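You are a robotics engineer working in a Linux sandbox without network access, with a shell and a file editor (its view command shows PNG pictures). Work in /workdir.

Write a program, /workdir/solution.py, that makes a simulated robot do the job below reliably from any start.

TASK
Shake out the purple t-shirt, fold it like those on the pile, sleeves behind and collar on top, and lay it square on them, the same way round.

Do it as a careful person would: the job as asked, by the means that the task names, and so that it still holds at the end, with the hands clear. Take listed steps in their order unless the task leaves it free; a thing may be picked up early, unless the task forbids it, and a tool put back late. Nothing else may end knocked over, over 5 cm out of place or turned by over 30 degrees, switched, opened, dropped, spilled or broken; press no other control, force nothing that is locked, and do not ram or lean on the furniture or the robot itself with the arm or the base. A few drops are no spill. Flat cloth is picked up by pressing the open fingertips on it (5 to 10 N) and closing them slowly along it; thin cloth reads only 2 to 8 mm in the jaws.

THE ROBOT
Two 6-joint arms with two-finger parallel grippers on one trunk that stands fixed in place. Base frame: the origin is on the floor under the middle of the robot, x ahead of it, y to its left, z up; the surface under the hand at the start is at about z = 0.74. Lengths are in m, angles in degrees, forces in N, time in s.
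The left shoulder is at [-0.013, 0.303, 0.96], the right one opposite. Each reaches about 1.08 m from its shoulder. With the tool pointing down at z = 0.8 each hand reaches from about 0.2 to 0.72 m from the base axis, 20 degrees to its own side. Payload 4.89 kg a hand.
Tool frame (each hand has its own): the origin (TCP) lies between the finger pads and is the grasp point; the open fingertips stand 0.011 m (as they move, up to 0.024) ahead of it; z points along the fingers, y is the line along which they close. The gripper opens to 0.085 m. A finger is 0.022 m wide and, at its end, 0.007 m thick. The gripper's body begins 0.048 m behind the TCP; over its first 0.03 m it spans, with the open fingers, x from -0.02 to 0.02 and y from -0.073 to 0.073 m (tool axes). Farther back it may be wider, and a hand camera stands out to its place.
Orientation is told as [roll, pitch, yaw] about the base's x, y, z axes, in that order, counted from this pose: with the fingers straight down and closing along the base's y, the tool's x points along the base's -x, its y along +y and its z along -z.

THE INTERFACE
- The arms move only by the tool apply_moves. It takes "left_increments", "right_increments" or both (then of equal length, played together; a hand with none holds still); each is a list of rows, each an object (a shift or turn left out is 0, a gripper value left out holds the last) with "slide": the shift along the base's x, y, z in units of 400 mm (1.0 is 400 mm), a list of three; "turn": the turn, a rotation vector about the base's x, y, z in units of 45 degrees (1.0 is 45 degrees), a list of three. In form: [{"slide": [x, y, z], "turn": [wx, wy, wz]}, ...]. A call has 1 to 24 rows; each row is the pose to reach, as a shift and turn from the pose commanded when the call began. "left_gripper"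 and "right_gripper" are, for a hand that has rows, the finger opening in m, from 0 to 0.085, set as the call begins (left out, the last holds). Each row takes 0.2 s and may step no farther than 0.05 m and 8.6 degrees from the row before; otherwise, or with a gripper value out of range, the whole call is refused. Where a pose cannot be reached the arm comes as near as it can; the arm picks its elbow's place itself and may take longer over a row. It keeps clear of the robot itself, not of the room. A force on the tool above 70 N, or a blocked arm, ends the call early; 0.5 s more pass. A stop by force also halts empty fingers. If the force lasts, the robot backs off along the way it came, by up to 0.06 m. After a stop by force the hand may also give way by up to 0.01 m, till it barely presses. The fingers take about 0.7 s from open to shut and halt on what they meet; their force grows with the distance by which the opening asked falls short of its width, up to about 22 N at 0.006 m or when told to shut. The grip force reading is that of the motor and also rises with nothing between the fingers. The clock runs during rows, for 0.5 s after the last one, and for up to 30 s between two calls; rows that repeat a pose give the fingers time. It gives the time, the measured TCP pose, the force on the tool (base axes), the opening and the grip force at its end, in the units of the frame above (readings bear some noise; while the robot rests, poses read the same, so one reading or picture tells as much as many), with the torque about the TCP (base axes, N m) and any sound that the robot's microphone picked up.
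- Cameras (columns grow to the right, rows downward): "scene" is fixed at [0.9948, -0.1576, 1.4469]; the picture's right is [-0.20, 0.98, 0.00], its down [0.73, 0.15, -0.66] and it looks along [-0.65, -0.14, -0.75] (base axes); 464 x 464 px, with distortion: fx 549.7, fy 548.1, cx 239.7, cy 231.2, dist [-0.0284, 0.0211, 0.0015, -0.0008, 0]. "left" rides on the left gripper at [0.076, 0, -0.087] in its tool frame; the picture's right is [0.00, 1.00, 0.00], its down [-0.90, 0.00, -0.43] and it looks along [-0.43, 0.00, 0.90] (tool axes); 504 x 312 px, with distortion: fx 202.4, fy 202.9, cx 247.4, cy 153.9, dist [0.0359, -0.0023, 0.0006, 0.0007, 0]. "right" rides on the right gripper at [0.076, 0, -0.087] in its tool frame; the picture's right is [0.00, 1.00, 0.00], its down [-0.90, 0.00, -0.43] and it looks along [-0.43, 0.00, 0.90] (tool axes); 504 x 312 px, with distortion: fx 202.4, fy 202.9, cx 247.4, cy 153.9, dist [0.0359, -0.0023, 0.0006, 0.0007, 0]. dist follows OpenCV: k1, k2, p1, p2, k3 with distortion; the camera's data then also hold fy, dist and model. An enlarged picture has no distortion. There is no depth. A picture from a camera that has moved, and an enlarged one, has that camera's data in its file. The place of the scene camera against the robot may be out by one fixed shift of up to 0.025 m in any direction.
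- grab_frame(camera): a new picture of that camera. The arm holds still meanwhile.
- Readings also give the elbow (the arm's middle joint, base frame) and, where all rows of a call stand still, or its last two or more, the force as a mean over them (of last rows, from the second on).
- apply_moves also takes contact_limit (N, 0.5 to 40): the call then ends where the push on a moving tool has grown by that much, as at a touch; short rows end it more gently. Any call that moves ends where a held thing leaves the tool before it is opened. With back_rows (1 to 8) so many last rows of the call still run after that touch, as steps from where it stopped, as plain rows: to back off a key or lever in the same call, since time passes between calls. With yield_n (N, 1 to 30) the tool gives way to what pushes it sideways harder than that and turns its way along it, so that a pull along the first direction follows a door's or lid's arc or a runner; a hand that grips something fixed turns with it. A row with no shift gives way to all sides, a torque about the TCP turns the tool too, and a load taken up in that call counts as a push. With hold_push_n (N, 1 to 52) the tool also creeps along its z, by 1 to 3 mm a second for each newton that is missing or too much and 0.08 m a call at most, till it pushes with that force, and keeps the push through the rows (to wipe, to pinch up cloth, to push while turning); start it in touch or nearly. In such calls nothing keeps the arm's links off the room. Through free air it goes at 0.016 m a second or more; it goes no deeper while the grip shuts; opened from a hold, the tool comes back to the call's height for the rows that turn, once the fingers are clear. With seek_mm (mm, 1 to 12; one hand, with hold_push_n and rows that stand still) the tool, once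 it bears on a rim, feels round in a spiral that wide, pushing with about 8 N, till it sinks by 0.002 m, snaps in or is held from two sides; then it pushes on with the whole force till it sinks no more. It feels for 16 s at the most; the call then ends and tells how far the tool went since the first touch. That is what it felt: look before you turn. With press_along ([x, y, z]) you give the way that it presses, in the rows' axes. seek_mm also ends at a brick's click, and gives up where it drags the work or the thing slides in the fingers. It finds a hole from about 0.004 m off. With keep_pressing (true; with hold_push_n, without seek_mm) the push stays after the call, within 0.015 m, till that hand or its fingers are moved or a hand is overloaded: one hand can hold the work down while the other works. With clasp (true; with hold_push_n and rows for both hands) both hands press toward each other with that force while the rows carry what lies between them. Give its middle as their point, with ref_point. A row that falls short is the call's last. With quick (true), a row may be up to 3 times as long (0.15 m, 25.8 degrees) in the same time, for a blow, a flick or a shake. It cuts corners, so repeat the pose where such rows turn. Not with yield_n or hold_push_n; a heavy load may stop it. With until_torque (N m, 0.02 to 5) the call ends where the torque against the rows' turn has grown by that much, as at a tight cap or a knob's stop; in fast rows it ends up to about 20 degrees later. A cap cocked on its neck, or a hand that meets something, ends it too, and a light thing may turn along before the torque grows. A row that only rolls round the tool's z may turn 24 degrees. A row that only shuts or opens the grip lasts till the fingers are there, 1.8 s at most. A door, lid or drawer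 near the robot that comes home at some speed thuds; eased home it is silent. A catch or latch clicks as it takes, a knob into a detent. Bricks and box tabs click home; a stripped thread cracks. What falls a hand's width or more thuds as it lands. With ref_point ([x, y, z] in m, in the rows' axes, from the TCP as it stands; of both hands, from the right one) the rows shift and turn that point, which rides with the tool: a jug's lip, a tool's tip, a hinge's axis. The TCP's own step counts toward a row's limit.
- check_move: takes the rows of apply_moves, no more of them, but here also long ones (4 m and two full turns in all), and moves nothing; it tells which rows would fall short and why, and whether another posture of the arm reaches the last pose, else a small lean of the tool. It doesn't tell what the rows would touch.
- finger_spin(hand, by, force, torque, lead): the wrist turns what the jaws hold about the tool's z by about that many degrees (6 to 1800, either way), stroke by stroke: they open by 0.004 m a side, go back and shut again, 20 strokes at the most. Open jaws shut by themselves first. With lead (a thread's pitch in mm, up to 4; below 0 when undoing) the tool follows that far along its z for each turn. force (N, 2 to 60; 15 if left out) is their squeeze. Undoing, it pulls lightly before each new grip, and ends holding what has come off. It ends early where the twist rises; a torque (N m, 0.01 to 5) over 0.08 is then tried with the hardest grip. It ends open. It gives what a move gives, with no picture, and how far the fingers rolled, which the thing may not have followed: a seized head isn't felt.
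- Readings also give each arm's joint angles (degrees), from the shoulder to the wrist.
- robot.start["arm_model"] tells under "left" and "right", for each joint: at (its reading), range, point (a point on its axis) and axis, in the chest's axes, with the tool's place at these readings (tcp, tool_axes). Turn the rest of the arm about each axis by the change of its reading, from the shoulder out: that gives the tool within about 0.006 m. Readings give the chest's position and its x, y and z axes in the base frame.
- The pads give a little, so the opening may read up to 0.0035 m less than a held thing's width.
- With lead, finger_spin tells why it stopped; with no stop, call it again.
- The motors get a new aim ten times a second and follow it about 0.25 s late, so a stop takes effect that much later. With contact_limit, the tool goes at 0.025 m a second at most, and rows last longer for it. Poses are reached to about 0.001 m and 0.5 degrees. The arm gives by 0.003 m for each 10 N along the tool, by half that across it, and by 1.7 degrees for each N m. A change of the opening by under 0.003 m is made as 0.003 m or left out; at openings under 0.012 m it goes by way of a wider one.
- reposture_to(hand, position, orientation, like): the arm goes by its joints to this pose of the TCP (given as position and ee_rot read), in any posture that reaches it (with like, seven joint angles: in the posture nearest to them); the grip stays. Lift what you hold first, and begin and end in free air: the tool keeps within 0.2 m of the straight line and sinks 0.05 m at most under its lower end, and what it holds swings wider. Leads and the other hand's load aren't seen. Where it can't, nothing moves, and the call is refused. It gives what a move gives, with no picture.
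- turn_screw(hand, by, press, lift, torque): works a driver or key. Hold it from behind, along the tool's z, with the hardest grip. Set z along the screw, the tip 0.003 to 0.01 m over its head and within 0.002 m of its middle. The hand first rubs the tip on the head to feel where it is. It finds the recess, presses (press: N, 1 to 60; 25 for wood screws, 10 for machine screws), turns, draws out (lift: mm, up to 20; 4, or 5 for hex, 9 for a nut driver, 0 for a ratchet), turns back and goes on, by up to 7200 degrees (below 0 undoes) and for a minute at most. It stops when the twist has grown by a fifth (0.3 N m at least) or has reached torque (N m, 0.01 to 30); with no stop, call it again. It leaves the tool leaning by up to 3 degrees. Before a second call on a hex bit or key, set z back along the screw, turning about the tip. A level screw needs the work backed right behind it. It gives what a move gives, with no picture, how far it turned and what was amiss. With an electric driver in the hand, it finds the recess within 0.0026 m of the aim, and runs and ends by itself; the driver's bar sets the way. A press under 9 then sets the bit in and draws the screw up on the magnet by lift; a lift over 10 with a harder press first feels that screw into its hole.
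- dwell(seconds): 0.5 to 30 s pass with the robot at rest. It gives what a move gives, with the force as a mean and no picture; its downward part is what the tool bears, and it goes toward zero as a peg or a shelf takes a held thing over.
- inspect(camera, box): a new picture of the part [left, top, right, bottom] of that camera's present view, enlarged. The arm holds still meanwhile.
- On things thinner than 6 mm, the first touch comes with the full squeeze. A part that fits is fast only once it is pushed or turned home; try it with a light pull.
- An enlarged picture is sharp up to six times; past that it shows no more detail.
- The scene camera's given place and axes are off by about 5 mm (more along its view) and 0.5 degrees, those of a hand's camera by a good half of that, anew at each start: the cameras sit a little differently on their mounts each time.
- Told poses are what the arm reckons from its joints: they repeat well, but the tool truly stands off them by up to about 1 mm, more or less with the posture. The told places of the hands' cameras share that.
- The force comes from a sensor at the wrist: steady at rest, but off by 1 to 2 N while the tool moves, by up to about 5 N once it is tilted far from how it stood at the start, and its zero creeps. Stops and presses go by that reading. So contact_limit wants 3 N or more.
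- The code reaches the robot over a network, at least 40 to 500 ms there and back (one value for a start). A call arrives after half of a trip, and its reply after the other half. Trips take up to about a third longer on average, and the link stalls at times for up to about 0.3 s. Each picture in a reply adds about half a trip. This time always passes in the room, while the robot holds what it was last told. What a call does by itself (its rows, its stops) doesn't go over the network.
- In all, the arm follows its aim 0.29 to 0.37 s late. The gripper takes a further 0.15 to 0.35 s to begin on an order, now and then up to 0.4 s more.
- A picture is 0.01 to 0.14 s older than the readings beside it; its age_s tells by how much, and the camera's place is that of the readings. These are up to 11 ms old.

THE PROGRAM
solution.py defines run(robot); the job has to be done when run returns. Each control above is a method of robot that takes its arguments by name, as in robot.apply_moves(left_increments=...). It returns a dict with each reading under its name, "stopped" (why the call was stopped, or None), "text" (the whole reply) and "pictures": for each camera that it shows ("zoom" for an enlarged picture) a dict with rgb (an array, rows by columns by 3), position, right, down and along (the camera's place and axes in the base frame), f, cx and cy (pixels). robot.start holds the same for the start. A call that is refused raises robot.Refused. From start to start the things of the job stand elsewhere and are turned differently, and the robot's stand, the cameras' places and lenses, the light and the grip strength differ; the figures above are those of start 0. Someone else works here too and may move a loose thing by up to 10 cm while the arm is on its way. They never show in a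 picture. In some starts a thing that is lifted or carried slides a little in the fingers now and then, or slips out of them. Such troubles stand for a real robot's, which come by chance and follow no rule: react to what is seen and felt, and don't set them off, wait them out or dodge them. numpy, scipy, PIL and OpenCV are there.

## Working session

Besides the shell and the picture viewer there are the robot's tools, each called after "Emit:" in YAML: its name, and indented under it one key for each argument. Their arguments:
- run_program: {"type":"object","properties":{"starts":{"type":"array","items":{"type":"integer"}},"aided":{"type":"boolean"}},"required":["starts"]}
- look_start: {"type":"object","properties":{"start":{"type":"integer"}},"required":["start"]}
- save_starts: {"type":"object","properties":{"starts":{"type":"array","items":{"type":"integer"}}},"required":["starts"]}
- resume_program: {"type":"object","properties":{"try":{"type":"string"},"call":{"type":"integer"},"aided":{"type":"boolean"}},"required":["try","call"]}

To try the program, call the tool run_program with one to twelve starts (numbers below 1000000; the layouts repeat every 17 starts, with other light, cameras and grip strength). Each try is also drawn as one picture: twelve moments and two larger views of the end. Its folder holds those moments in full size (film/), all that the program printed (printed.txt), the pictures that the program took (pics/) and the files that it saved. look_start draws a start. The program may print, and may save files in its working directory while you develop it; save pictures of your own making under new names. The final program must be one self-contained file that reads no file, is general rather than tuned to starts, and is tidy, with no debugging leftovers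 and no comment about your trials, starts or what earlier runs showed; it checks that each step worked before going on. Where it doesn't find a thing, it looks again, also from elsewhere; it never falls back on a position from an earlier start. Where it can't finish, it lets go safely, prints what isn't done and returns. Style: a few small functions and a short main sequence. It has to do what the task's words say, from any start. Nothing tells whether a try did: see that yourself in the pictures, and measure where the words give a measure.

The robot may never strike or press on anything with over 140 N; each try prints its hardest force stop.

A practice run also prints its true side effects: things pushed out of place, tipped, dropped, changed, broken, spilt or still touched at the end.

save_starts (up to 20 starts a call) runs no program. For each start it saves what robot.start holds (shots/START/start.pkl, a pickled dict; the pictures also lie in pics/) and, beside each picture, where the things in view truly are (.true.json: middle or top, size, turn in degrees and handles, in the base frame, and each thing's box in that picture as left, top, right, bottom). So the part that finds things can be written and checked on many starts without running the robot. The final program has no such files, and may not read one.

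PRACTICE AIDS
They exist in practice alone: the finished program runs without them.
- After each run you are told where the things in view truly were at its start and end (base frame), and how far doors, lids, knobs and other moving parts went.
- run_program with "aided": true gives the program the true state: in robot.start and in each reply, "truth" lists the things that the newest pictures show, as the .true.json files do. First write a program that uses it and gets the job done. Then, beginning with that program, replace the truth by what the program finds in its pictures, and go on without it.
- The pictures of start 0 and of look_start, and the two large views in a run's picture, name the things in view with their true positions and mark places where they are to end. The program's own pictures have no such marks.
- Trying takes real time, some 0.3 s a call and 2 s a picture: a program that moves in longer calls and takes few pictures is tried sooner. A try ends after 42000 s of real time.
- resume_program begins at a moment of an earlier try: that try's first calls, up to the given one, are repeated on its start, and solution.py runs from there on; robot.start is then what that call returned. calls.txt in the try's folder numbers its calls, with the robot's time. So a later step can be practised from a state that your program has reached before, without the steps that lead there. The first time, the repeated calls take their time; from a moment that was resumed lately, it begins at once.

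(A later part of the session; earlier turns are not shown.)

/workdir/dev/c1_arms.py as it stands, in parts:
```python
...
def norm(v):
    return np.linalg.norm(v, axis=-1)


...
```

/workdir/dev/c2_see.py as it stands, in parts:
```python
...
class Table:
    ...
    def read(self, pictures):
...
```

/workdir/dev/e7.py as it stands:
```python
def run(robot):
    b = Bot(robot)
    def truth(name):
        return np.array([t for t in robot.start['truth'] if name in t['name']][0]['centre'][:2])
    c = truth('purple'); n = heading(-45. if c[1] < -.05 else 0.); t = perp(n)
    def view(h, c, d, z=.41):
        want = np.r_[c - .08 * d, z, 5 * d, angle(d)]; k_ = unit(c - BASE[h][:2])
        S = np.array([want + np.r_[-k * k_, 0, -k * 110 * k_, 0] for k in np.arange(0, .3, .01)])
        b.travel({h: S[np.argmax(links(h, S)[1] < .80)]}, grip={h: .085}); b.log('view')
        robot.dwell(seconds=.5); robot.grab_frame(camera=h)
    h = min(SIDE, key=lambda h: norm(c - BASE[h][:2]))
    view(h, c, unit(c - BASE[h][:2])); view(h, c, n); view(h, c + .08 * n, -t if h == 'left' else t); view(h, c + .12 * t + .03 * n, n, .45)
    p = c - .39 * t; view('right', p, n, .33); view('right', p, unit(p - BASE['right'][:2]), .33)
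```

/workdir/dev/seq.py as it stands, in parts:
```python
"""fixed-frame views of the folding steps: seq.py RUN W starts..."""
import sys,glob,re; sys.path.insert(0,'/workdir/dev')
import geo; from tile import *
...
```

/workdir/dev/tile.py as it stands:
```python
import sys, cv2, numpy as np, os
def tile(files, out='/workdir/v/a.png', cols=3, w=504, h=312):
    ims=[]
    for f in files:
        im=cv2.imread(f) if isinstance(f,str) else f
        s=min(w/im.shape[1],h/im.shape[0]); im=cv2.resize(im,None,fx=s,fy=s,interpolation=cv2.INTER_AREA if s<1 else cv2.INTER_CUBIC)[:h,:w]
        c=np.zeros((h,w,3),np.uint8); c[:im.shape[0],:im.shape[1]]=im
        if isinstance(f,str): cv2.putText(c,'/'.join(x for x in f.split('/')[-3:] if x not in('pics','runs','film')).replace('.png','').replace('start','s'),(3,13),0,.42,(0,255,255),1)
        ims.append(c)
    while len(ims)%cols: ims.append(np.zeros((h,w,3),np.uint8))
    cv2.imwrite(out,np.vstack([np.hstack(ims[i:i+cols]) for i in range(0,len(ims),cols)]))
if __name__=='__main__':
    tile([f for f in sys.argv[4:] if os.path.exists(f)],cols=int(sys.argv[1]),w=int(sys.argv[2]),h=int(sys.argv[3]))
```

View /workdir/v/a.png

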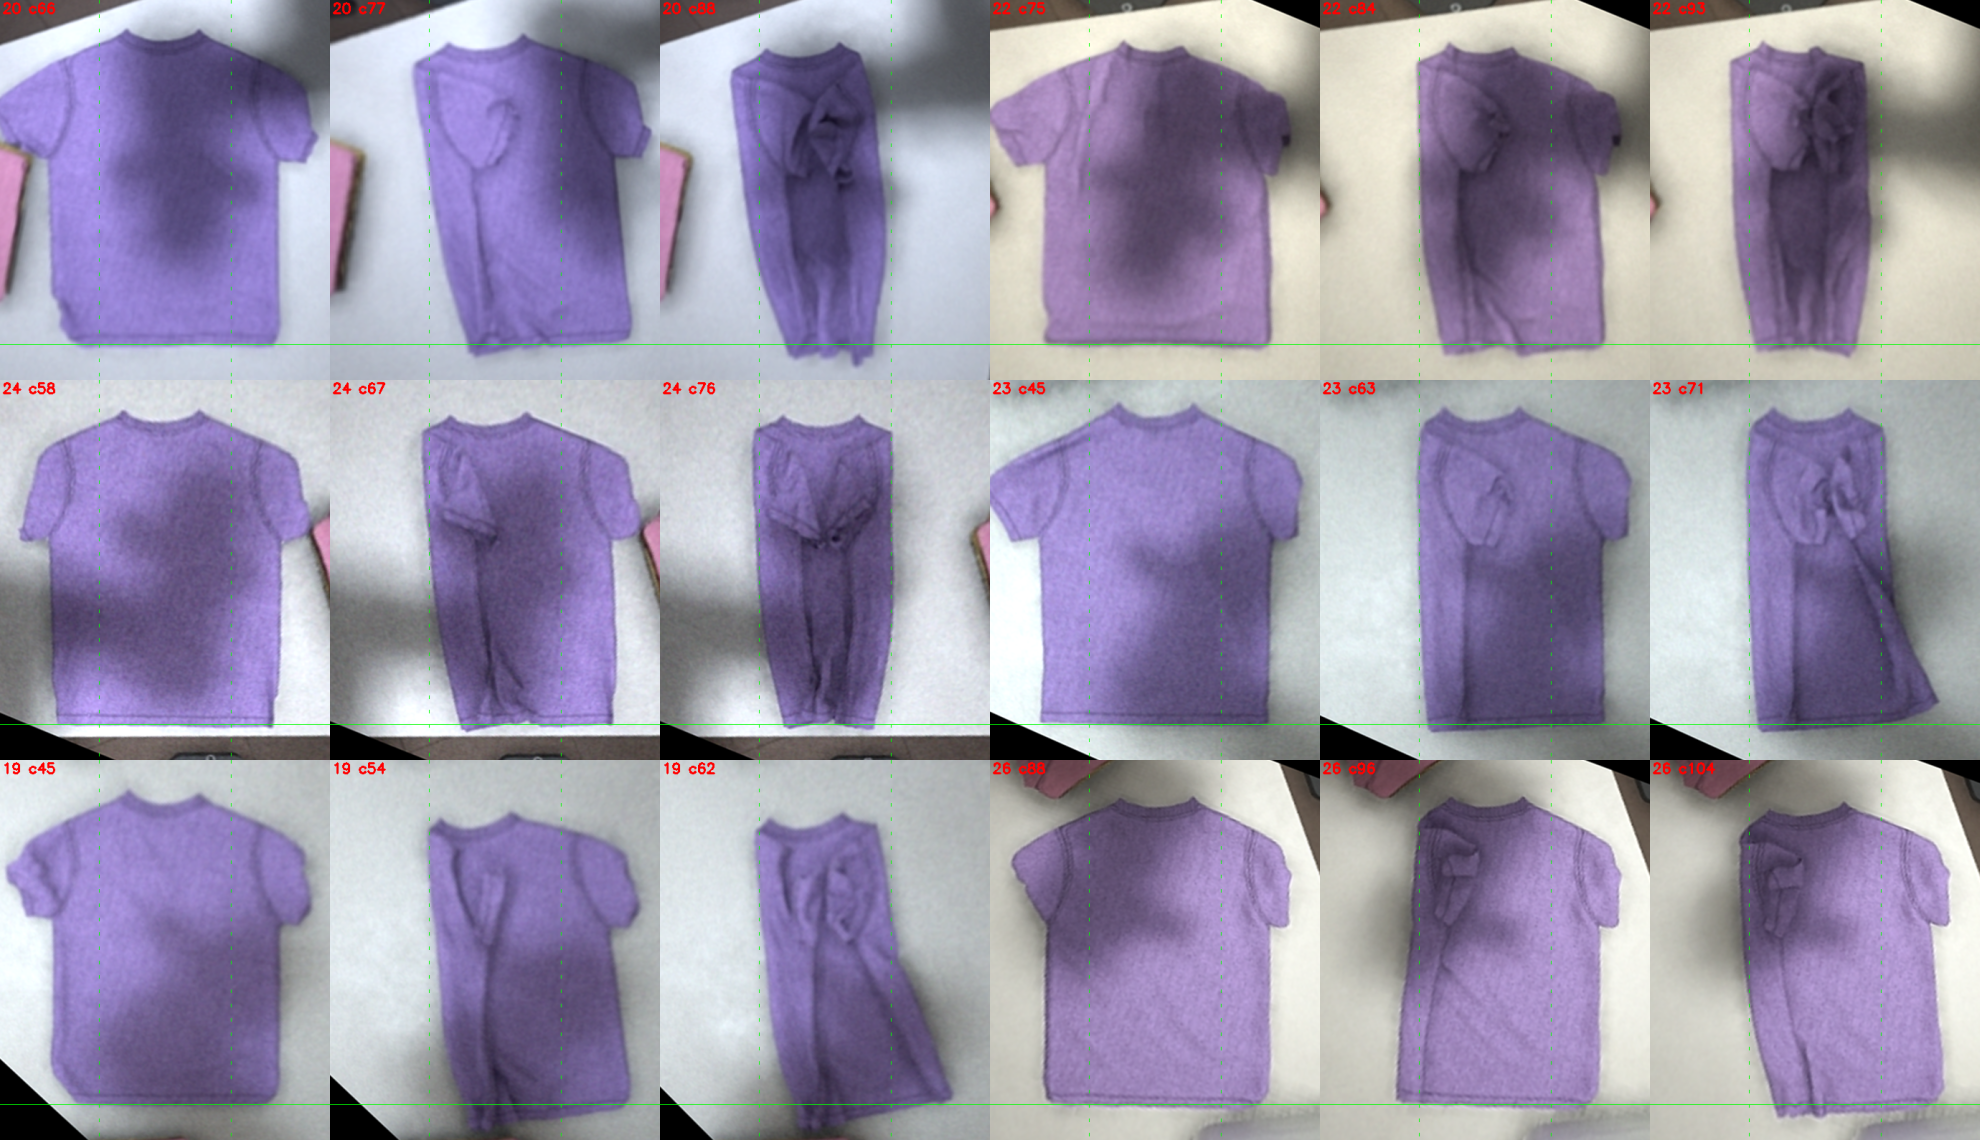

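```bash
cd /workdir; grep -n -E "def |0\.6[0-9]*\)|\.26" dev/e4.py dev/e5.py dev/e6.py dev/e7.py dev/lib1.py dev/lib2.py | cut -c1-230 | head -70; for s in 17 18 19 20 21 22 23 24 25 26 28 29; do echo -n "$s "; grep -E "see (pink|purple 1 |purple 2 )" runs/017_start$s/log.txt | sed -E "s/ +see (\w+).*'centre': (\[[^]]*\]).*/ \1\2/; s/ area.*//" | tr '\n' ' '; echo; done | cut -c1-260
```

```text
dev/e4.py:1:def prefix(b):
dev/e4.py:13:def run(robot):
dev/e4.py:22:    def corner(k, s):
dev/e4.py:25:    def sleeve(s):
dev/e4.py:28:    def hem(s):
dev/e4.py:32:    def fold(s, h, what):
dev/e4.py:56:VARIANTS = {'528.871': {'side': 'sh', 'top': 0.9, 'hemx': 0.015, 'hemy': 0, 'roll': 0, 'half': 'collar', 'top2': 0.15, 'start': 1}, '444.369': {'side': 'sh', 'top': 0.9, 'hemx': 0.015, 'hemy': 0, 'roll': 0, 'half': 'h
dev/e5.py:1:def W(p, z, lean=(0, 0), turn=0): return [p[0], p[1], z, lean[0], lean[1], turn]
dev/e5.py:2:def assign(pts):
dev/e5.py:4:def nearest(p): return min(SIDE, key=lambda h: norm(p - BASE[h][:2]) + (.0 if h == MAIN[0] else .25))
dev/e5.py:6:def frame(b):
dev/e5.py:9:def lay_pair(b, pts, closing, inward, end, m, half, prof, line):
dev/e5.py:20:def hems(b):
dev/e5.py:24:def arc(a, c, top, z1, lean, n=6, side=np.zeros(2)):
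dev/e5.py:27:def side_folds(b, V, pts):
dev/e5.py:29:    def job(s, what, pts):
dev/e5.py:48:def box(pts, v):
dev/e5.py:52:def half_fold(b, V, pts):
dev/e5.py:69:def transfer(b, V, pts, v, flipped):
dev/e5.py:90:def fling(b, P, t, rows):
dev/e5.py:98:def run(robot):
dev/e5.py:101:    def block(c, yaw, size, z):
dev/e5.py:106:        block([.624, .552], -97, [.27, .26], .087); block([.685, -.235], -121, [.189, .229], .042); b.height[GRID[..., 0] < .44] = -.3
dev/e5.py:115:        block(P(.372, .235), -37, [.26, .27], .087); block([.38, -.522], -121, [.189, .229], .042); b.height[(GRID - O) @ n < -.01] = -.3
dev/e6.py:2:def run(robot):
dev/e7.py:1:def run(robot):
dev/e7.py:3:    def truth(name):
dev/e7.py:6:    def view(h, c, d, z=.41):
dev/lib1.py:4:def base(h): return np.array([.06, .42 * SIDE[h], .96])
dev/lib1.py:5:def unit(v): return v / np.linalg.norm(v, axis=-1, keepdims=True)
dev/lib1.py:6:def at(p, z): return np.array([p[0], p[1], TABLE + z])
dev/lib1.py:7:def ang(d): return np.degrees(np.arctan2(d[1], d[0]))
dev/lib1.py:8:def wrap(a, m=360): return (a + m / 2) % m - m / 2
dev/lib1.py:9:def stretch(h, tcp, zt):
dev/lib1.py:14:def yaw_for(h, p, closing):
dev/lib1.py:17:def orient(h, p, yaw, level=False, pitch0=0, roll0=0):
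dev/lib1.py:25:def tipz(R):
dev/lib1.py:27:def pinch(b, opening=.04, z=0, force=6, **g):
dev/lib1.py:35:def carry(b, opening=.03, step=.035, after=None, **paths):
dev/lib1.py:47:def arc(a, c, top, z1, n=6, z0=.004):
dev/lib1.py:49:def park(b, *hands):
dev/lib1.py:51:def look(b, c, h='left'):
dev/lib2.py:12:def unit(v): return v / (np.linalg.norm(v, axis=-1, keepdims=True) + 1e-12)
dev/lib2.py:13:def norm(v): return np.linalg.norm(v, axis=-1)
dev/lib2.py:14:def angle(d): return np.degrees(np.arctan2(d[..., 1], d[..., 0]))
dev/lib2.py:15:def heading(a): return np.stack([np.cos(np.radians(a)), np.sin(np.radians(a))], -1)
dev/lib2.py:16:def perp(v): return np.stack([-v[..., 1], v[..., 0]], -1)
dev/lib2.py:17:def wrap(a, m=360): return (a + m / 2) % m - m / 2
dev/lib2.py:18:def cell(p): return tuple(np.clip(np.round((p[..., i] - GRID[0, 0, i]) / RES).astype(int), 0, GRID.shape[i] - 1) for i in (0, 1))
dev/lib2.py:19:def rotation(s):
dev/lib2.py:24:def links(h, s):
dev/lib2.py:36:    def __init__(s, robot):
dev/lib2.py:39:    def say(s, *a): print(*a, file=s.f, flush=True)
dev/lib2.py:40:    def log(s, tag=''):
dev/lib2.py:43:    def state(s, h):
dev/lib2.py:50:    def play(s, rows, grip=None, **kw):
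dev/lib2.py:62:    def go(s, paths, step=.045, wait=0, grip=None, **kw):
dev/lib2.py:71:    def travel(s, goals, grip=None):
dev/lib2.py:81:    def trouble(s, h, S, other):
dev/lib2.py:88:    def plan(s, jobs):
dev/lib2.py:112:    def pinch(s, starts, inward, opening=.04, force=6, thick=0):
dev/lib2.py:118:    def release(s, hands, opening=.03):
dev/lib2.py:123:    def handle(s, jobs, inward, step=.04, let_go=True, **kw):
dev/lib2.py:132:    def pic(s, cam):
dev/lib2.py:138:    def look(s, c, tag='', z=.008):
dev/lib2.py:148:def project(p, P):
dev/lib2.py:156:def overhead(p, z):
dev/lib2.py:158:def largest(mask):
dev/lib2.py:161:def purple(top):
17    5.3 purple[0.731, -0.352, 0.775]   19.3 pink[0.453, -0.656, 0.771]   22.7 purple[0.731, -0.352, 0.775] 
18    5.2 purple[0.669, 0.165, 0.772]   22.8 pink[0.685, -0.235, 0.771]   28.5 purple[0.669, 0.165, 0.772] 
19    5.2 purple[0.678, -0.335, 0.775]   17.2 pink[0.417, -0.608, 0.771]   20.1 purple[0.678, -0.335, 0.775]  196.3 pink[0.383, -0.638, 0.771] 
20    5.3 purple[0.716, 0.218, 0.775]   21.9 pink[0.706, -0.168, 0.771]   27.9 purple[0.716, 0.218, 0.775]  275.1 pink[0.706, -0.168, 0.771]  310.1 pink[0.706, -0.168, 0.771] 
21    5.2 purple[0.696, -0.387, 0.775]   16.9 pink[0.442, -0.67, 0.771]   19.6 purple[0.696, -0.387, 0.775] 
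22    5.0 purple[0.616, 0.168, 0.775]   21.6 pink[0.585, -0.243, 0.771]   26.7 purple[0.616, 0.168, 0.775]  317.1 pink[0.585, -0.243, 0.771] 
23    5.3 purple[0.696, -0.25, 0.772]   18.2 pink[0.38, -0.522, 0.771]   21.1 purple[0.696, -0.25, 0.772]  209.8 pink[0.38, -0.522, 0.771] 
24    5.2 purple[0.666, 0.242, 0.775]   21.4 pink[0.668, -0.132, 0.771]   26.8 purple[0.666, 0.242, 0.775]  241.6 pink[0.661, -0.134, 0.771] 
25    5.0 purple[0.677, -0.331, 0.772]   17.2 pink[0.412, -0.58, 0.771]   20.2 purple[0.677, -0.331, 0.772] 
26    5.2 purple[0.677, -0.331, 0.772]   18.0 pink[0.452, -0.6, 0.771]   21.0 purple[0.677, -0.331, 0.772]  322.8 pink[0.452, -0.6, 0.771]  350.5 pink[0.452, -0.6, 0.771] 
28    4.9 purple[0.731, -0.281, 0.775]   16.5 pink[0.447, -0.571, 0.771]   19.1 purple[0.731, -0.281, 0.775]  217.4 pink[0.447, -0.571, 0.771]  247.0 pink[0.447, -0.571, 0.771] 
29    4.8 purple[0.731, -0.281, 0.775]   16.4 pink[0.477, -0.58, 0.771]   19.0 purple[0.731, -0.281, 0.775] 
```

```bash
cd /workdir; sed -n 9,22p dev/e5.py | cut -c1-260; sed -n 69,97p dev/e5.py | cut -c1-260; sed -n 116,150p dev/e5.py | cut -c1-300; grep -h "VARIANTS =" runs/009_start1/solution.py runs/010_start1/solution.py | cut -c1-2500; ls runs/009_start1 runs/010_start1
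```

```text
def lay_pair(b, pts, closing, inward, end, m, half, prof, line):
    """prof: (distance short of the end, height); m: travel direction; line: from right hand to left."""
    jobs = {}; turn = wrap(angle(line) - angle(pts['left'] - pts['right']))
    c0 = (pts['left'] + pts['right']) / 2; h0 = norm(pts['left'] - pts['right']) / 2; l0 = angle(pts['left'] - pts['right'])
    for h, s in SIDE.items():
        c1 = (c0 + end - prof[0][0] * m) / 2
        way = [W(pts[h], 0), W(c0 + s * heading(l0) * min(h0 + .03, half), .14), W(c1 + s * heading(l0 + turn / 2) * half * .95, prof[0][1] - .04, turn=turn / 2)]
        way += [W(end - k * m + s * half * line, z, turn=turn) for k, z in prof]
        jobs[h] = (closing, way)
    b.cut = len(prof) - 1
    b.handle(jobs, {h: inward for h in SIDE}, step=.045)
def hems(b):
    o, e, v, down = frame(b); H = np.array(b.t['own_corners'][:2])[:, :2]
    v = perp(unit(H[0] - H[1])); v = v * np.sign(v @ (np.array(b.t['neck'][:2]) - o))
def transfer(b, V, pts, v, flipped):
    o, e, v, w, L = box(pts, v); b.say('   package', round(w, 3), round(L, 3))
    pv = heading(b.p['yaw'] + 90); pe = perp(pv); po = np.array(b.p['centre'][:2]) - pv * L / 2
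    P = lambda q: o + q[0] * e + q[1] * v
    Q = lambda q: po + q[0] * pe * (-1 if flipped else 1) + q[1] * pv
    kind = V['T']; i = .013
    if kind[0] == 's': spots = [(-w / 2 + i, y) for y in ((.025, L - .03) if kind[1] == '2' else (L / 2,))]; inw = np.array([1., 0]); depth = w
    if kind[0] == 'f': spots = [(x, i) for x in ((w / 2 - .022, .022 - w / 2) if kind[1] == '2' else (0,))]; inw = np.array([0, 1.]); depth = L
    w0 = P(inw) - o; w1 = Q(inw) - po; turn = wrap(angle(w1) - angle(-w0 if flipped else w0)); depth -= .033
    prof = [(depth + .07, .12), (depth - .05, .125), (.04, .10), (0, .075)] if kind[2] == 'd' else [(depth + .02, depth + .07), (depth - .04, depth + .02), (depth * .4, .05 + depth * .5), (0, .075)]
    js = []; mid = np.mean(spots, 0)
    for q in spots:
        q = np.array(q); end = Q(q + .02 * inw)
        c1 = (P(mid) + Q(mid + .02 * inw) + prof[0][0] * w1) / 2; r = P(q) - P(mid)
        way = [W(P(q), 0), W(P(q) + w0 * (.02 if kind[2] == 'd' else .08), .06 if kind[2] == 'd' else .13), W(c1 + norm(r) * heading(angle(r) + turn / 2), prof[0][1], turn=turn / 2)]
        way += [W(end + k * w1, z, -w1 * 40 * (1 - min(k / depth, 1)), turn) for k, z in prof]
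        js.append((end, way))
    jobs = {h: (angle(w0), j[1]) for h, j in assign(js).items()} if len(js) == 2 else {'right': (angle(w0), js[0][1])}
    b.cut = 3
    b.handle(jobs, {h: w0 for h in jobs}, force=V.get('force', 12), thick=.014, step=.035)
    b.look(np.array(b.p['centre'][:2]), 'placed', .06)
def fling(b, P, t, rows):
    pts, v, down = hems(b); turn = wrap(angle(t) - angle(pts['left'] - pts['right'])); c0 = (pts['left'] + pts['right']) / 2; l0 = angle(pts['left'] - pts['right'])
    paths = b.plan({h: (angle(v), [W(pts[h], 0), W(pts[h], .15), W(c0 + s * .15 * heading(l0 + turn / 2), .4, turn=turn / 2)] + [W(P(s * .151 - .02, d), z, -perp(-t) * 0, turn) for d, z in rows]) for h, s in SIDE.items()})
    b.pinch({h: p[0] for h, p in paths.items()}, {h: v for h in SIDE})
    for p in paths.values(): p[4:-2, 3:5] = p[4:-2, 3:5][np.argmax(norm(p[4:-2, 3:5]))]; p[3, 3:5] = p[4, 3:5]
    b.go({h: p[1:4] for h, p in paths.items()}); b.log('hung'); b.pic('scene')
    b.go({h: p[4:] for h, p in paths.items()}, step=.148, quick=True); b.log('flung')
    b.release(paths); b.look(P(0, .25), 'fling')
        b.p = dict(centre=[.38, -.522], yaw=-121); sg = V['sg']
        lay_pair(b, S, angle(S['left'] - S['right']) + 90, Z, P(sg * .15 - .04, .22), sg * t, .238, [(.42, .40), (.30, .24), (.12, .07), (0, .015)], -n)
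        b.look(P(-.03, .22), 'sleeves'); pts, v, down = hems(b)
        if V['lay']:
            sg = -np.sign(v @ t) * (1 if down else -1) * V['lay']
            lay_pair(b, pts, angle(v), v, P(.125 if sg > 0 else -.24, .24), sg * t, .151, [(.50, .47), (.37, .30), (.22, .13), (.09, .04), (0, .014)], -n)
            pts = b.look(P(-.03, .22), 'hem')
        if V['lay'] < 1:
            for rows in V['fling']: fling(b, P, t, rows)
            return
    pts = side_folds(b, V, pts)
    transfer(b, V, *half_fold(b, V, pts))
    print('done', b.last['clock'])
VARIANTS = {'528.871': {'side': 'sh', 'lean': 45, 'hemy': 0.04, 'half': 'collar', 'T': 's2d', 'start': 1}, '444.369': {'side': 'sh', 'lean': 0, 'hemy': 0.04, 'half': 'collar', 'T': 's2h', 'start': 18}, '610.34': {'side': 'sh', 'lean': 45, 'hemy': 0.08, 'half': 'collar', 'T': 's1d', 'start': 35}, '472.495': {'side': 'hs', 'lean': 45, 'hemy': 0.12, 'half': 'collar', 'T': 'f1h', 'start': 52}, '610.384': {'side': '2', 'lean': 45, 'hemy': 0.04, 'half': 'collar', 'T': 's2h', 'force': 18, 'top2': 0.16, 'start': 69}, '529.264': {'side': 'sh', 'lean': 45, 'hemy': 0.06, 'half': 'hem', 'top': 0.45, 'T': 'f2h', 'start': 86}, '610.359': {'side': 'sh', 'lean': 30, 'hemy': 0.06, 'half': 'hem', 'top': 0.9, 'hands': 1, 'T': 'f1h', 'start': 103}, '514.109': {'side': '2', 'lean': 45, 'hemy': 0.06, 'half': 'collar', 'top': 0.9, 'top2': 0.1, 'T': 'f2h', 'start': 120}, '507.204': {'side': 'sh', 'lean': 45, 'hemy': 0.04, 'half': 'auto', 'sg': -1, 'lay': 1, 'T': 's2h', 'start': 6}, '428.01': {'side': 'sh', 'lean': 45, 'hemy': 0.07, 'half': 'auto', 'sg': 1, 'lay': 1, 'T': 's2h', 'start': 23}, '580.013': {'sg': -1, 'lay': -1, 'fling': [[(0.1, 0.48), (-0.045, 0.48), (-0.19, 0.48), (-0.05, 0.47), (0.09, 0.45), (0.23, 0.42), (0.18, 0.285), (0.12, 0.155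), (0.07, 0.04), (0.04, 0.015)], [(-0.2, 0.46), (-0.06, 0.46), (0.085, 0.46), (0.23, 0.44), (0.2, 0.3), (0.14, 0.17), (0.08, 0.05), (0.04, 0.015)], [(0.2, 0.5), (0.055, 0.5), (-0.09, 0.5), (-0.235, 0.48), (-0.095, 0.44), (0.05, 0.42), (0.195, 0.42), (0.21, 0.28), (0.14, 0.155), (0.07, 0.04), (0.04, 0.015)]], 'start': 40}, '608.616': {'sg': 1, 'lay': 0, 'fling': [[(0.2, 0.5), (0.055, 0.5), (-0.09, 0.5), (-0.235, 0.48), (-0.095, 0.44), (0.05, 0.42), (0.195, 0.42), (0.21, 0.28), (0.14, 0.155), (0.07, 0.04), (0.04, 0.015)], [(0.1, 0.48), (-0.045, 0.48), (-0.19, 0.48), (-0.05, 0.47), (0.09, 0.45), (0.23, 0.42), (0.18, 0.285), (0.12, 0.155), (0.07, 0.04), (0.04, 0.015)], [(-0.2, 0.46), (-0.06, 0.46), (0.085, 0.46), (0.23, 0.44), (0.2, 0.3), (0.14, 0.17), (0.08, 0.05), (0.04, 0.015)]], 'start': 57}}
runs/009_start1:
calls.txt
film
film.png
log.txt
pics
printed.txt
solution.py
v01_sleeves.png
v02_hem.png
v03_sides.png
v04_sideh.png
v05_sides.png
v06_sideh.png
v07_half.png
v08_placed.png

runs/010_start1:
calls.txt
chk.pkl
film
film.png
log.txt
pics
printed.txt
solution.py
```

```bash
cd /workdir; python3 - <<'E'
import sys,glob; sys.path.insert(0,'/workdir/dev')
from tile import *
rows=[]
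for s,T in [(1,'s2d'),(18,'s2h'),(35,'s1d'),(52,'f1h'),(69,'s2h'),(86,'f2h'),(103,'f1h'),(120,'f2h'),(6,'s2h'),(23,'s2h')]:
    for t in ('half','placed'):
        fs=glob.glob(f'runs/009_start{s}/v*_{t}.png')
        if not fs: rows.append(np.zeros((99,99,3),np.uint8)); continue
        im=cv2.imread(fs[-1]); h=im.shape[0]; im=np.clip(im*(200/max(60,np.percentile(im,90))),0,255).astype(np.uint8)[h//6:-h//6,h//6:-h//6].copy(); cv2.putText(im,f'{s} {T} {t}',(3,18),0,.55,(0,0,255),2); rows.append(im)
tile(rows,cols=6,w=320,h=320)
E
tail -12 runs/009_start103/log.txt | cut -c1-330; tail -8 runs/009_start120/log.txt | cut -c1-330
```

```text
   strip 0.196 0.414
[pressed] t=96.5 r=1932  | l [0.892 0.161 0.002] [  0   0 -79] Fz5.8 w0.0407 | r [ 0.44 -0.44  0.3 ] [0 0 0] Fz0.0 w0.0299
[pinched] t=97.7 r=1959  | l [0.873 0.158 0.004] [ -1   0 -79] Fz8.8 w0.0036 | r [ 0.44 -0.44  0.3 ] [0 0 0] Fz0.1 w0.0299
[half] t=100.0 r=2007  | l [0.703 0.125 0.147] [-19  -4 -78] Fz0.4 w0.0036 | r [ 0.441 -0.44   0.3  ] [0 0 0] Fz0.5 w0.0299
[carried] t=102.5 r=2076  | l [0.539 0.092 0.043] [-39  -8 -79] Fz0.4 w0.0036 | r [ 0.44  -0.441  0.3  ] [0 0 0] Fz0.1 w0.0299
   T half [[0.582, 0.177, 0.792], [0.659, 0.12, 0.782], [0.584, 0.16, 0.754], [0.591, 0.132, 0.757]] [0.49, 0.135, 0.745] 0.799 0.25
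   package 0.178 0.214
[pressed] t=112.1 r=2196  | l [0.44  0.44  0.299] [0 0 0] Fz0.3 w0.0853 | r [0.687 0.11  0.006] [  0   0 -89] Fz6.6 w0.0403
[pinched] t=113.4 r=2240  | l [0.44  0.44  0.299] [0 0 0] Fz0.4 w0.0853 | r [0.669 0.11  0.007] [  0   0 -89] Fz10.7 w0.0058
[half] t=118.7 r=2399  | l [0.44  0.44  0.299] [0 0 0] Fz0.1 w0.0853 | r [ 0.792 -0.3    0.245] [   0    0 -121] Fz-0.5 w0.0058
[carried] t=121.2 r=2489  | l [0.44  0.44  0.299] [0 0 0] Fz0.3 w0.0853 | r [ 0.622 -0.197  0.075] [ -27   17 -121] Fz0.4 w0.005
   T placed [[0.785, -0.164, 0.789], [0.721, -0.366, 0.768], [0.726, -0.192, 0.805], [0.723, -0.237, 0.805]] [0.784, -0.291, 0.784] 0.834 0.28
lef
   T half [[0.886, 0.256, 0.751], [0.94, 0.069, 0.77], [0.844, 0.1, 0.745], [0.807, 0.137, 0.76]] [0.919, 0.13, 0.758] 0.792 0.29
   package 0.214 0.199
[pressed] t=97.0 r=2057  | l [0.751 0.217 0.006] [ -1   0 -88] Fz10.4 w0.041 | r [0.756 0.048 0.006] [-1  0 92] Fz9.1 w0.041
[pinched] t=98.7 r=2126  | l [0.77  0.218 0.008] [ -1   0 -88] Fz14.1 w0.0062 | r [0.775 0.049 0.008] [ 0  0 92] Fz14.8 w0.0059
[half] t=104.2 r=2319  | l [ 0.827 -0.254  0.229] [ -30   24 -130] Fz1.6 w0.0055 | r [ 0.718 -0.384  0.229] [ 1  0 50] Fz-0.2 w0.0055
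[carried] t=107.9 r=2456  | l [ 0.685 -0.135  0.074] [ -30   25 -130] Fz1.5 w0.0055 | r [ 0.575 -0.266  0.075] [-25  21  50] Fz-0.8 w0.0051
   T placed [[0.832, -0.243, 0.778], [0.742, -0.342, 0.792], [0.667, -0.286, 0.786], [0.685, -0.24, 0.795]] [0.757, -0.294, 0.795] 0.828 0.28
```

View /workdir/v/a.png

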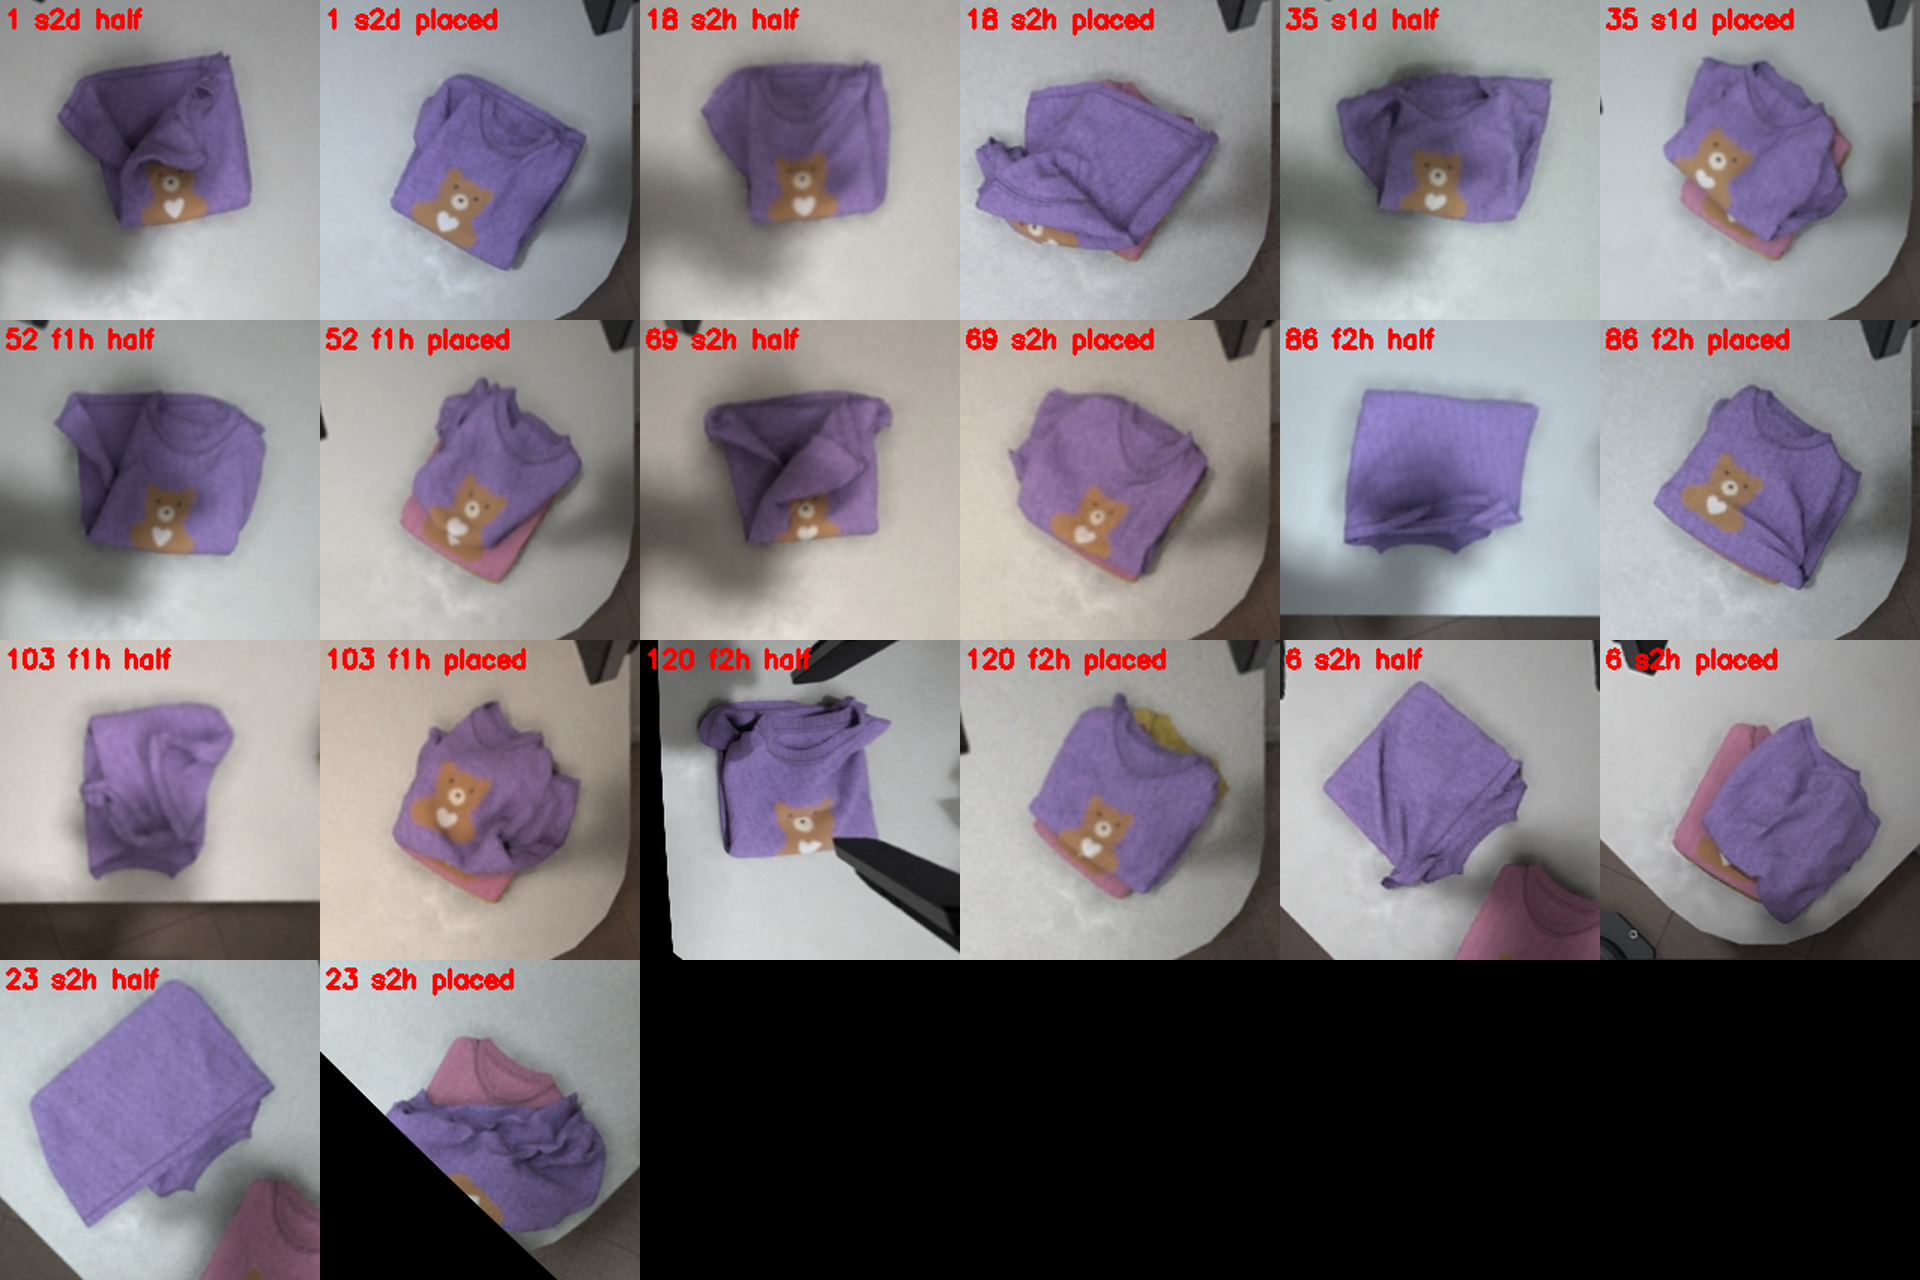

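```bash
cd /workdir; for s in 19 20 22 23 24 26 28; do echo == $s; sed -n '/fold_in_half/,$p' runs/017_start$s/log.txt | grep -E "see (purple|pink)|rect" | sed -E "s/call.*area//; s/whole True//; s/'//g; s/own_corners.*neck/neck/" | cut -c1-250 | head -4; done; grep "see purple 9" runs/017_start23/log.txt
```

```text
== 19
 193.8   see purple 9  0.0413 emblem 36  {centre: [0.598, -0.542, 0.755], corners: [[0.726, -0.552, 0.752], [0.602, -0.416, 0.766], [0.462, -0.531, 0.743], [0.608, -0.681, 0.75]], top_z: 0.787, neck: [0.516, -0.6, 0.757]}
 193.8   rect [0.591, -0.552] -137.0 [0.203, 0.209] extent [[-0.106, -0.108], [0.104, 0.112]]
 196.3   see pink 9  0.0382 emblem 62  {centre: [0.383, -0.638, 0.771], size: [0.189, 0.229, 0.021], yaw: -133.0, tilt: 0, foot_top_z: [0.761, 0.782]}
 196.3   rect [0.379, -0.636] -42.0 [0.183, 0.21] extent [[-0.094, -0.107], [0.094, 0.112]]
== 20
 269.2   see purple 9  0.0389 emblem 20  {centre: [0.927, 0.068, 0.757], corners: [[1.036, 0.144, 0.748], [0.85, 0.173, 0.763], [0.829, -0.022, 0.762], [1.032, -0.039, 0.75]], top_z: 0.799, neck: [1.038, 0.066, 0.759]}
 269.2   rect [0.935, 0.061] -6.0 [0.186, 0.212] extent [[-0.099, -0.109], [0.098, 0.116]]
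 275.1   see pink 9  0.0359 emblem 49  {centre: [0.706, -0.168, 0.771], size: [0.189, 0.229, 0.021], yaw: -120.0, tilt: 0, foot_top_z: [0.761, 0.782]}
 275.1   rect [0.703, -0.168] -30.0 [0.175, 0.207] extent [[-0.091, -0.105], [0.091, 0.111]]
== 22
 311.8   see purple 10  0.0383 emblem 25  {centre: [0.8, 0.05, 0.757], corners: [[0.93, 0.082, 0.755], [0.747, 0.168, 0.756], [0.694, -0.018, 0.756], [0.87, -0.064, 0.748]], top_z: 0.8, neck: [0.9, 0.01, 0.757]}
 311.8   rect [0.808, 0.051] -14.0 [0.192, 0.202] extent [[-0.098, -0.106], [0.1, 0.108]]
 317.1   see pink 10  0.0369 emblem 51  {centre: [0.585, -0.243, 0.771], size: [0.189, 0.229, 0.021], yaw: -71.0, tilt: 0, foot_top_z: [0.761, 0.782]}
 317.1   rect [0.575, -0.246] 20.0 [0.176, 0.211] extent [[-0.091, -0.108], [0.091, 0.112]]
== 23
 207.1   see purple 9  0.0398 emblem 29  {centre: [0.597, -0.37, 0.755], corners: [[0.713, -0.413, 0.76], [0.623, -0.241, 0.767], [0.45, -0.355, 0.747], [0.556, -0.511, 0.751]], top_z: 0.796, neck: [0.506, -0.412, 0.747]}
 207.1   rect [0.585, -0.379] -150.0 [0.198, 0.206] extent [[-0.101, -0.108], [0.101, 0.106]]
 209.8   see pink 9  0.0383 emblem 53  {centre: [0.38, -0.522, 0.771], size: [0.189, 0.229, 0.021], yaw: -121.0, tilt: 0, foot_top_z: [0.761, 0.782]}
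 209.8   rect [0.374, -0.521] -31.0 [0.18, 0.214] extent [[-0.092, -0.11], [0.094, 0.114]]
== 24
 236.3   see purple 9  0.0378 emblem 37  {centre: [0.545, 0.169, 0.756], corners: [[0.646, 0.08, 0.756], [0.632, 0.269, 0.757], [0.44, 0.26, 0.753], [0.443, 0.083, 0.763]], top_z: 0.782, neck: [0.438, 0.172, 0.755]}
 236.3   rect [0.536, 0.17] -180.0 [0.19, 0.202] extent [[-0.098, -0.108], [0.098, 0.108]]
 241.6   see pink 9  0.0365 emblem 51  {centre: [0.661, -0.134, 0.771], size: [0.189, 0.229, 0.021], yaw: -78.0, tilt: 0, foot_top_z: [0.761, 0.782]}
 241.6   rect [0.656, -0.135] 13.0 [0.176, 0.208] extent [[-0.091, -0.106], [0.091, 0.111]]
== 26
 319.7   see purple 13  0.0393 emblem 34  {centre: [0.845, -0.299, 0.755], corners: [[0.98, -0.309, 0.752], [0.879, -0.156, 0.744], [0.717, -0.272, 0.753], [0.83, -0.433, 0.757]], top_z: 0.782, neck: [0.933, -0.243, 0.749]}
 319.7   rect [0.852, -0.299] 34.0 [0.201, 0.198] extent [[-0.102, -0.102], [0.105, 0.111]]
 322.8   see pink 13  0.0364 emblem 50  {centre: [0.452, -0.6, 0.771], size: [0.189, 0.229, 0.021], yaw: -121.0, tilt: 0, foot_top_z: [0.761, 0.782]}
 322.8   rect [0.445, -0.602] -29.0 [0.176, 0.209] extent [[-0.091, -0.107], [0.09, 0.113]]
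== 28
 214.6   see purple 10  0.0349 emblem 25  {centre: [0.823, -0.218, 0.757], corners: [[0.845, -0.348, 0.756], [0.952, -0.215, 0.771], [0.83, -0.082, 0.742], [0.698, -0.22, 0.759]], top_z: 0.785, neck: [0.904, -0.147, 0.753]}
 214.6   rect [0.832, -0.215] 49.0 [0.188, 0.193] extent [[-0.1, -0.1], [0.097, 0.103]]
 217.4   see pink 10  0.0362 emblem 48  {centre: [0.447, -0.571, 0.771], size: [0.189, 0.229, 0.021], yaw: -147.0, tilt: 0, foot_top_z: [0.761, 0.782]}
 217.4   rect [0.441, -0.569] -56.0 [0.176, 0.207] extent [[-0.091, -0.106], [0.091, 0.11]]
 207.1   see purple 9 call 88 [0.584, -0.379] area 0.0398 emblem 29 whole True {'centre': [0.597, -0.37, 0.755], 'corners': [[0.713, -0.413, 0.76], [0.623, -0.241, 0.767], [0.45, -0.355, 0.747], [0.556, -0.511, 0.751]], 'top_z': 0.796, 'own_corners': [[0.528, -0.47, 0.761], [0.481, -0.393, 0.757], [0.625, -0.381, 0.752], [0.677, -0.389, 0.769]], 'lies_open': 0.29, 'neck': [0.506, -0.412, 0.747]}
```

```bash
cd /workdir; python3 - <<'E'
import re,glob,ast,numpy as np
for s in [19,20,21,22,23,24,25,26,28]:
    L=open(f'runs/017_start{s}/log.txt').read().split('\n'); out=[]; tag=''
    i=[k for k,l in enumerate(L) if 'fold_sides' in l][0]; j=[k for k in range(i) if 'see purple' in L[k]][-1]
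    for l in L[j:]:
        m=re.search(r'(fold_sides|fold_in_half|plan_staging|plan_stacking) call',l)
        if m: tag=m[1][5:10]
        if 'see purple' in l and "{'" in l:
            t=ast.literal_eval(l[l.index("{'"):]); c=np.array(t['corners'])[:,:2]
            out.append(f"{tag}:{round((t['top_z']-.74)*1000)}({np.linalg.norm(c[0]-c[1]):.3f}x{np.linalg.norm(c[1]-c[2]):.3f})")
    print(s,*out)
E
```

```text
19 :33(0.352x0.375) sides:39(0.345x0.275) sides:40(0.398x0.167) sides:40(0.406x0.166) in_ha:47(0.184x0.181) stack:82(0.219x0.181)
20 :24(0.363x0.429) sides:24(0.360x0.299) sides:54(0.418x0.178) in_ha:59(0.188x0.196) stagi:54(0.187x0.195) stack:84(0.170x0.185)
21 :27(0.318x0.365) sides:45(0.204x0.411) sides:44(0.126x0.407) sides:44(0.128x0.409) sides:54(0.133x0.398) in_ha:54(0.133x0.398) in_ha:54(0.133x0.398) in_ha:54(0.133x0.398)
22 :32(0.341x0.406) sides:32(0.342x0.276) sides:38(0.406x0.182) in_ha:60(0.202x0.193) stack:88(0.172x0.201)
23 :29(0.409x0.347) sides:30(0.274x0.425) sides:39(0.176x0.425) sides:38(0.177x0.416) in_ha:56(0.194x0.207) stack:87(0.179x0.197)
24 :27(0.350x0.369) sides:29(0.278x0.420) sides:32(0.189x0.415) in_ha:42(0.190x0.192) stack:85(0.262x0.161)
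25 :34(0.282x0.347) sides:32(0.183x0.337) sides:38(0.183x0.338) sides:37(0.127x0.386) in_ha:37(0.127x0.386) in_ha:37(0.127x0.386) in_ha:37(0.127x0.386)
26 :30(0.305x0.364) sides:30(0.276x0.366) sides:31(0.226x0.362) sides:45(0.142x0.423) in_ha:42(0.183x0.199) stagi:37(0.199x0.203) stack:78(0.182x0.200)
28 :38(0.363x0.301) sides:44(0.305x0.353) sides:40(0.389x0.211) sides:40(0.389x0.146) in_ha:45(0.171x0.180) stagi:41(0.195x0.190) stack:86(0.196x0.186)
```

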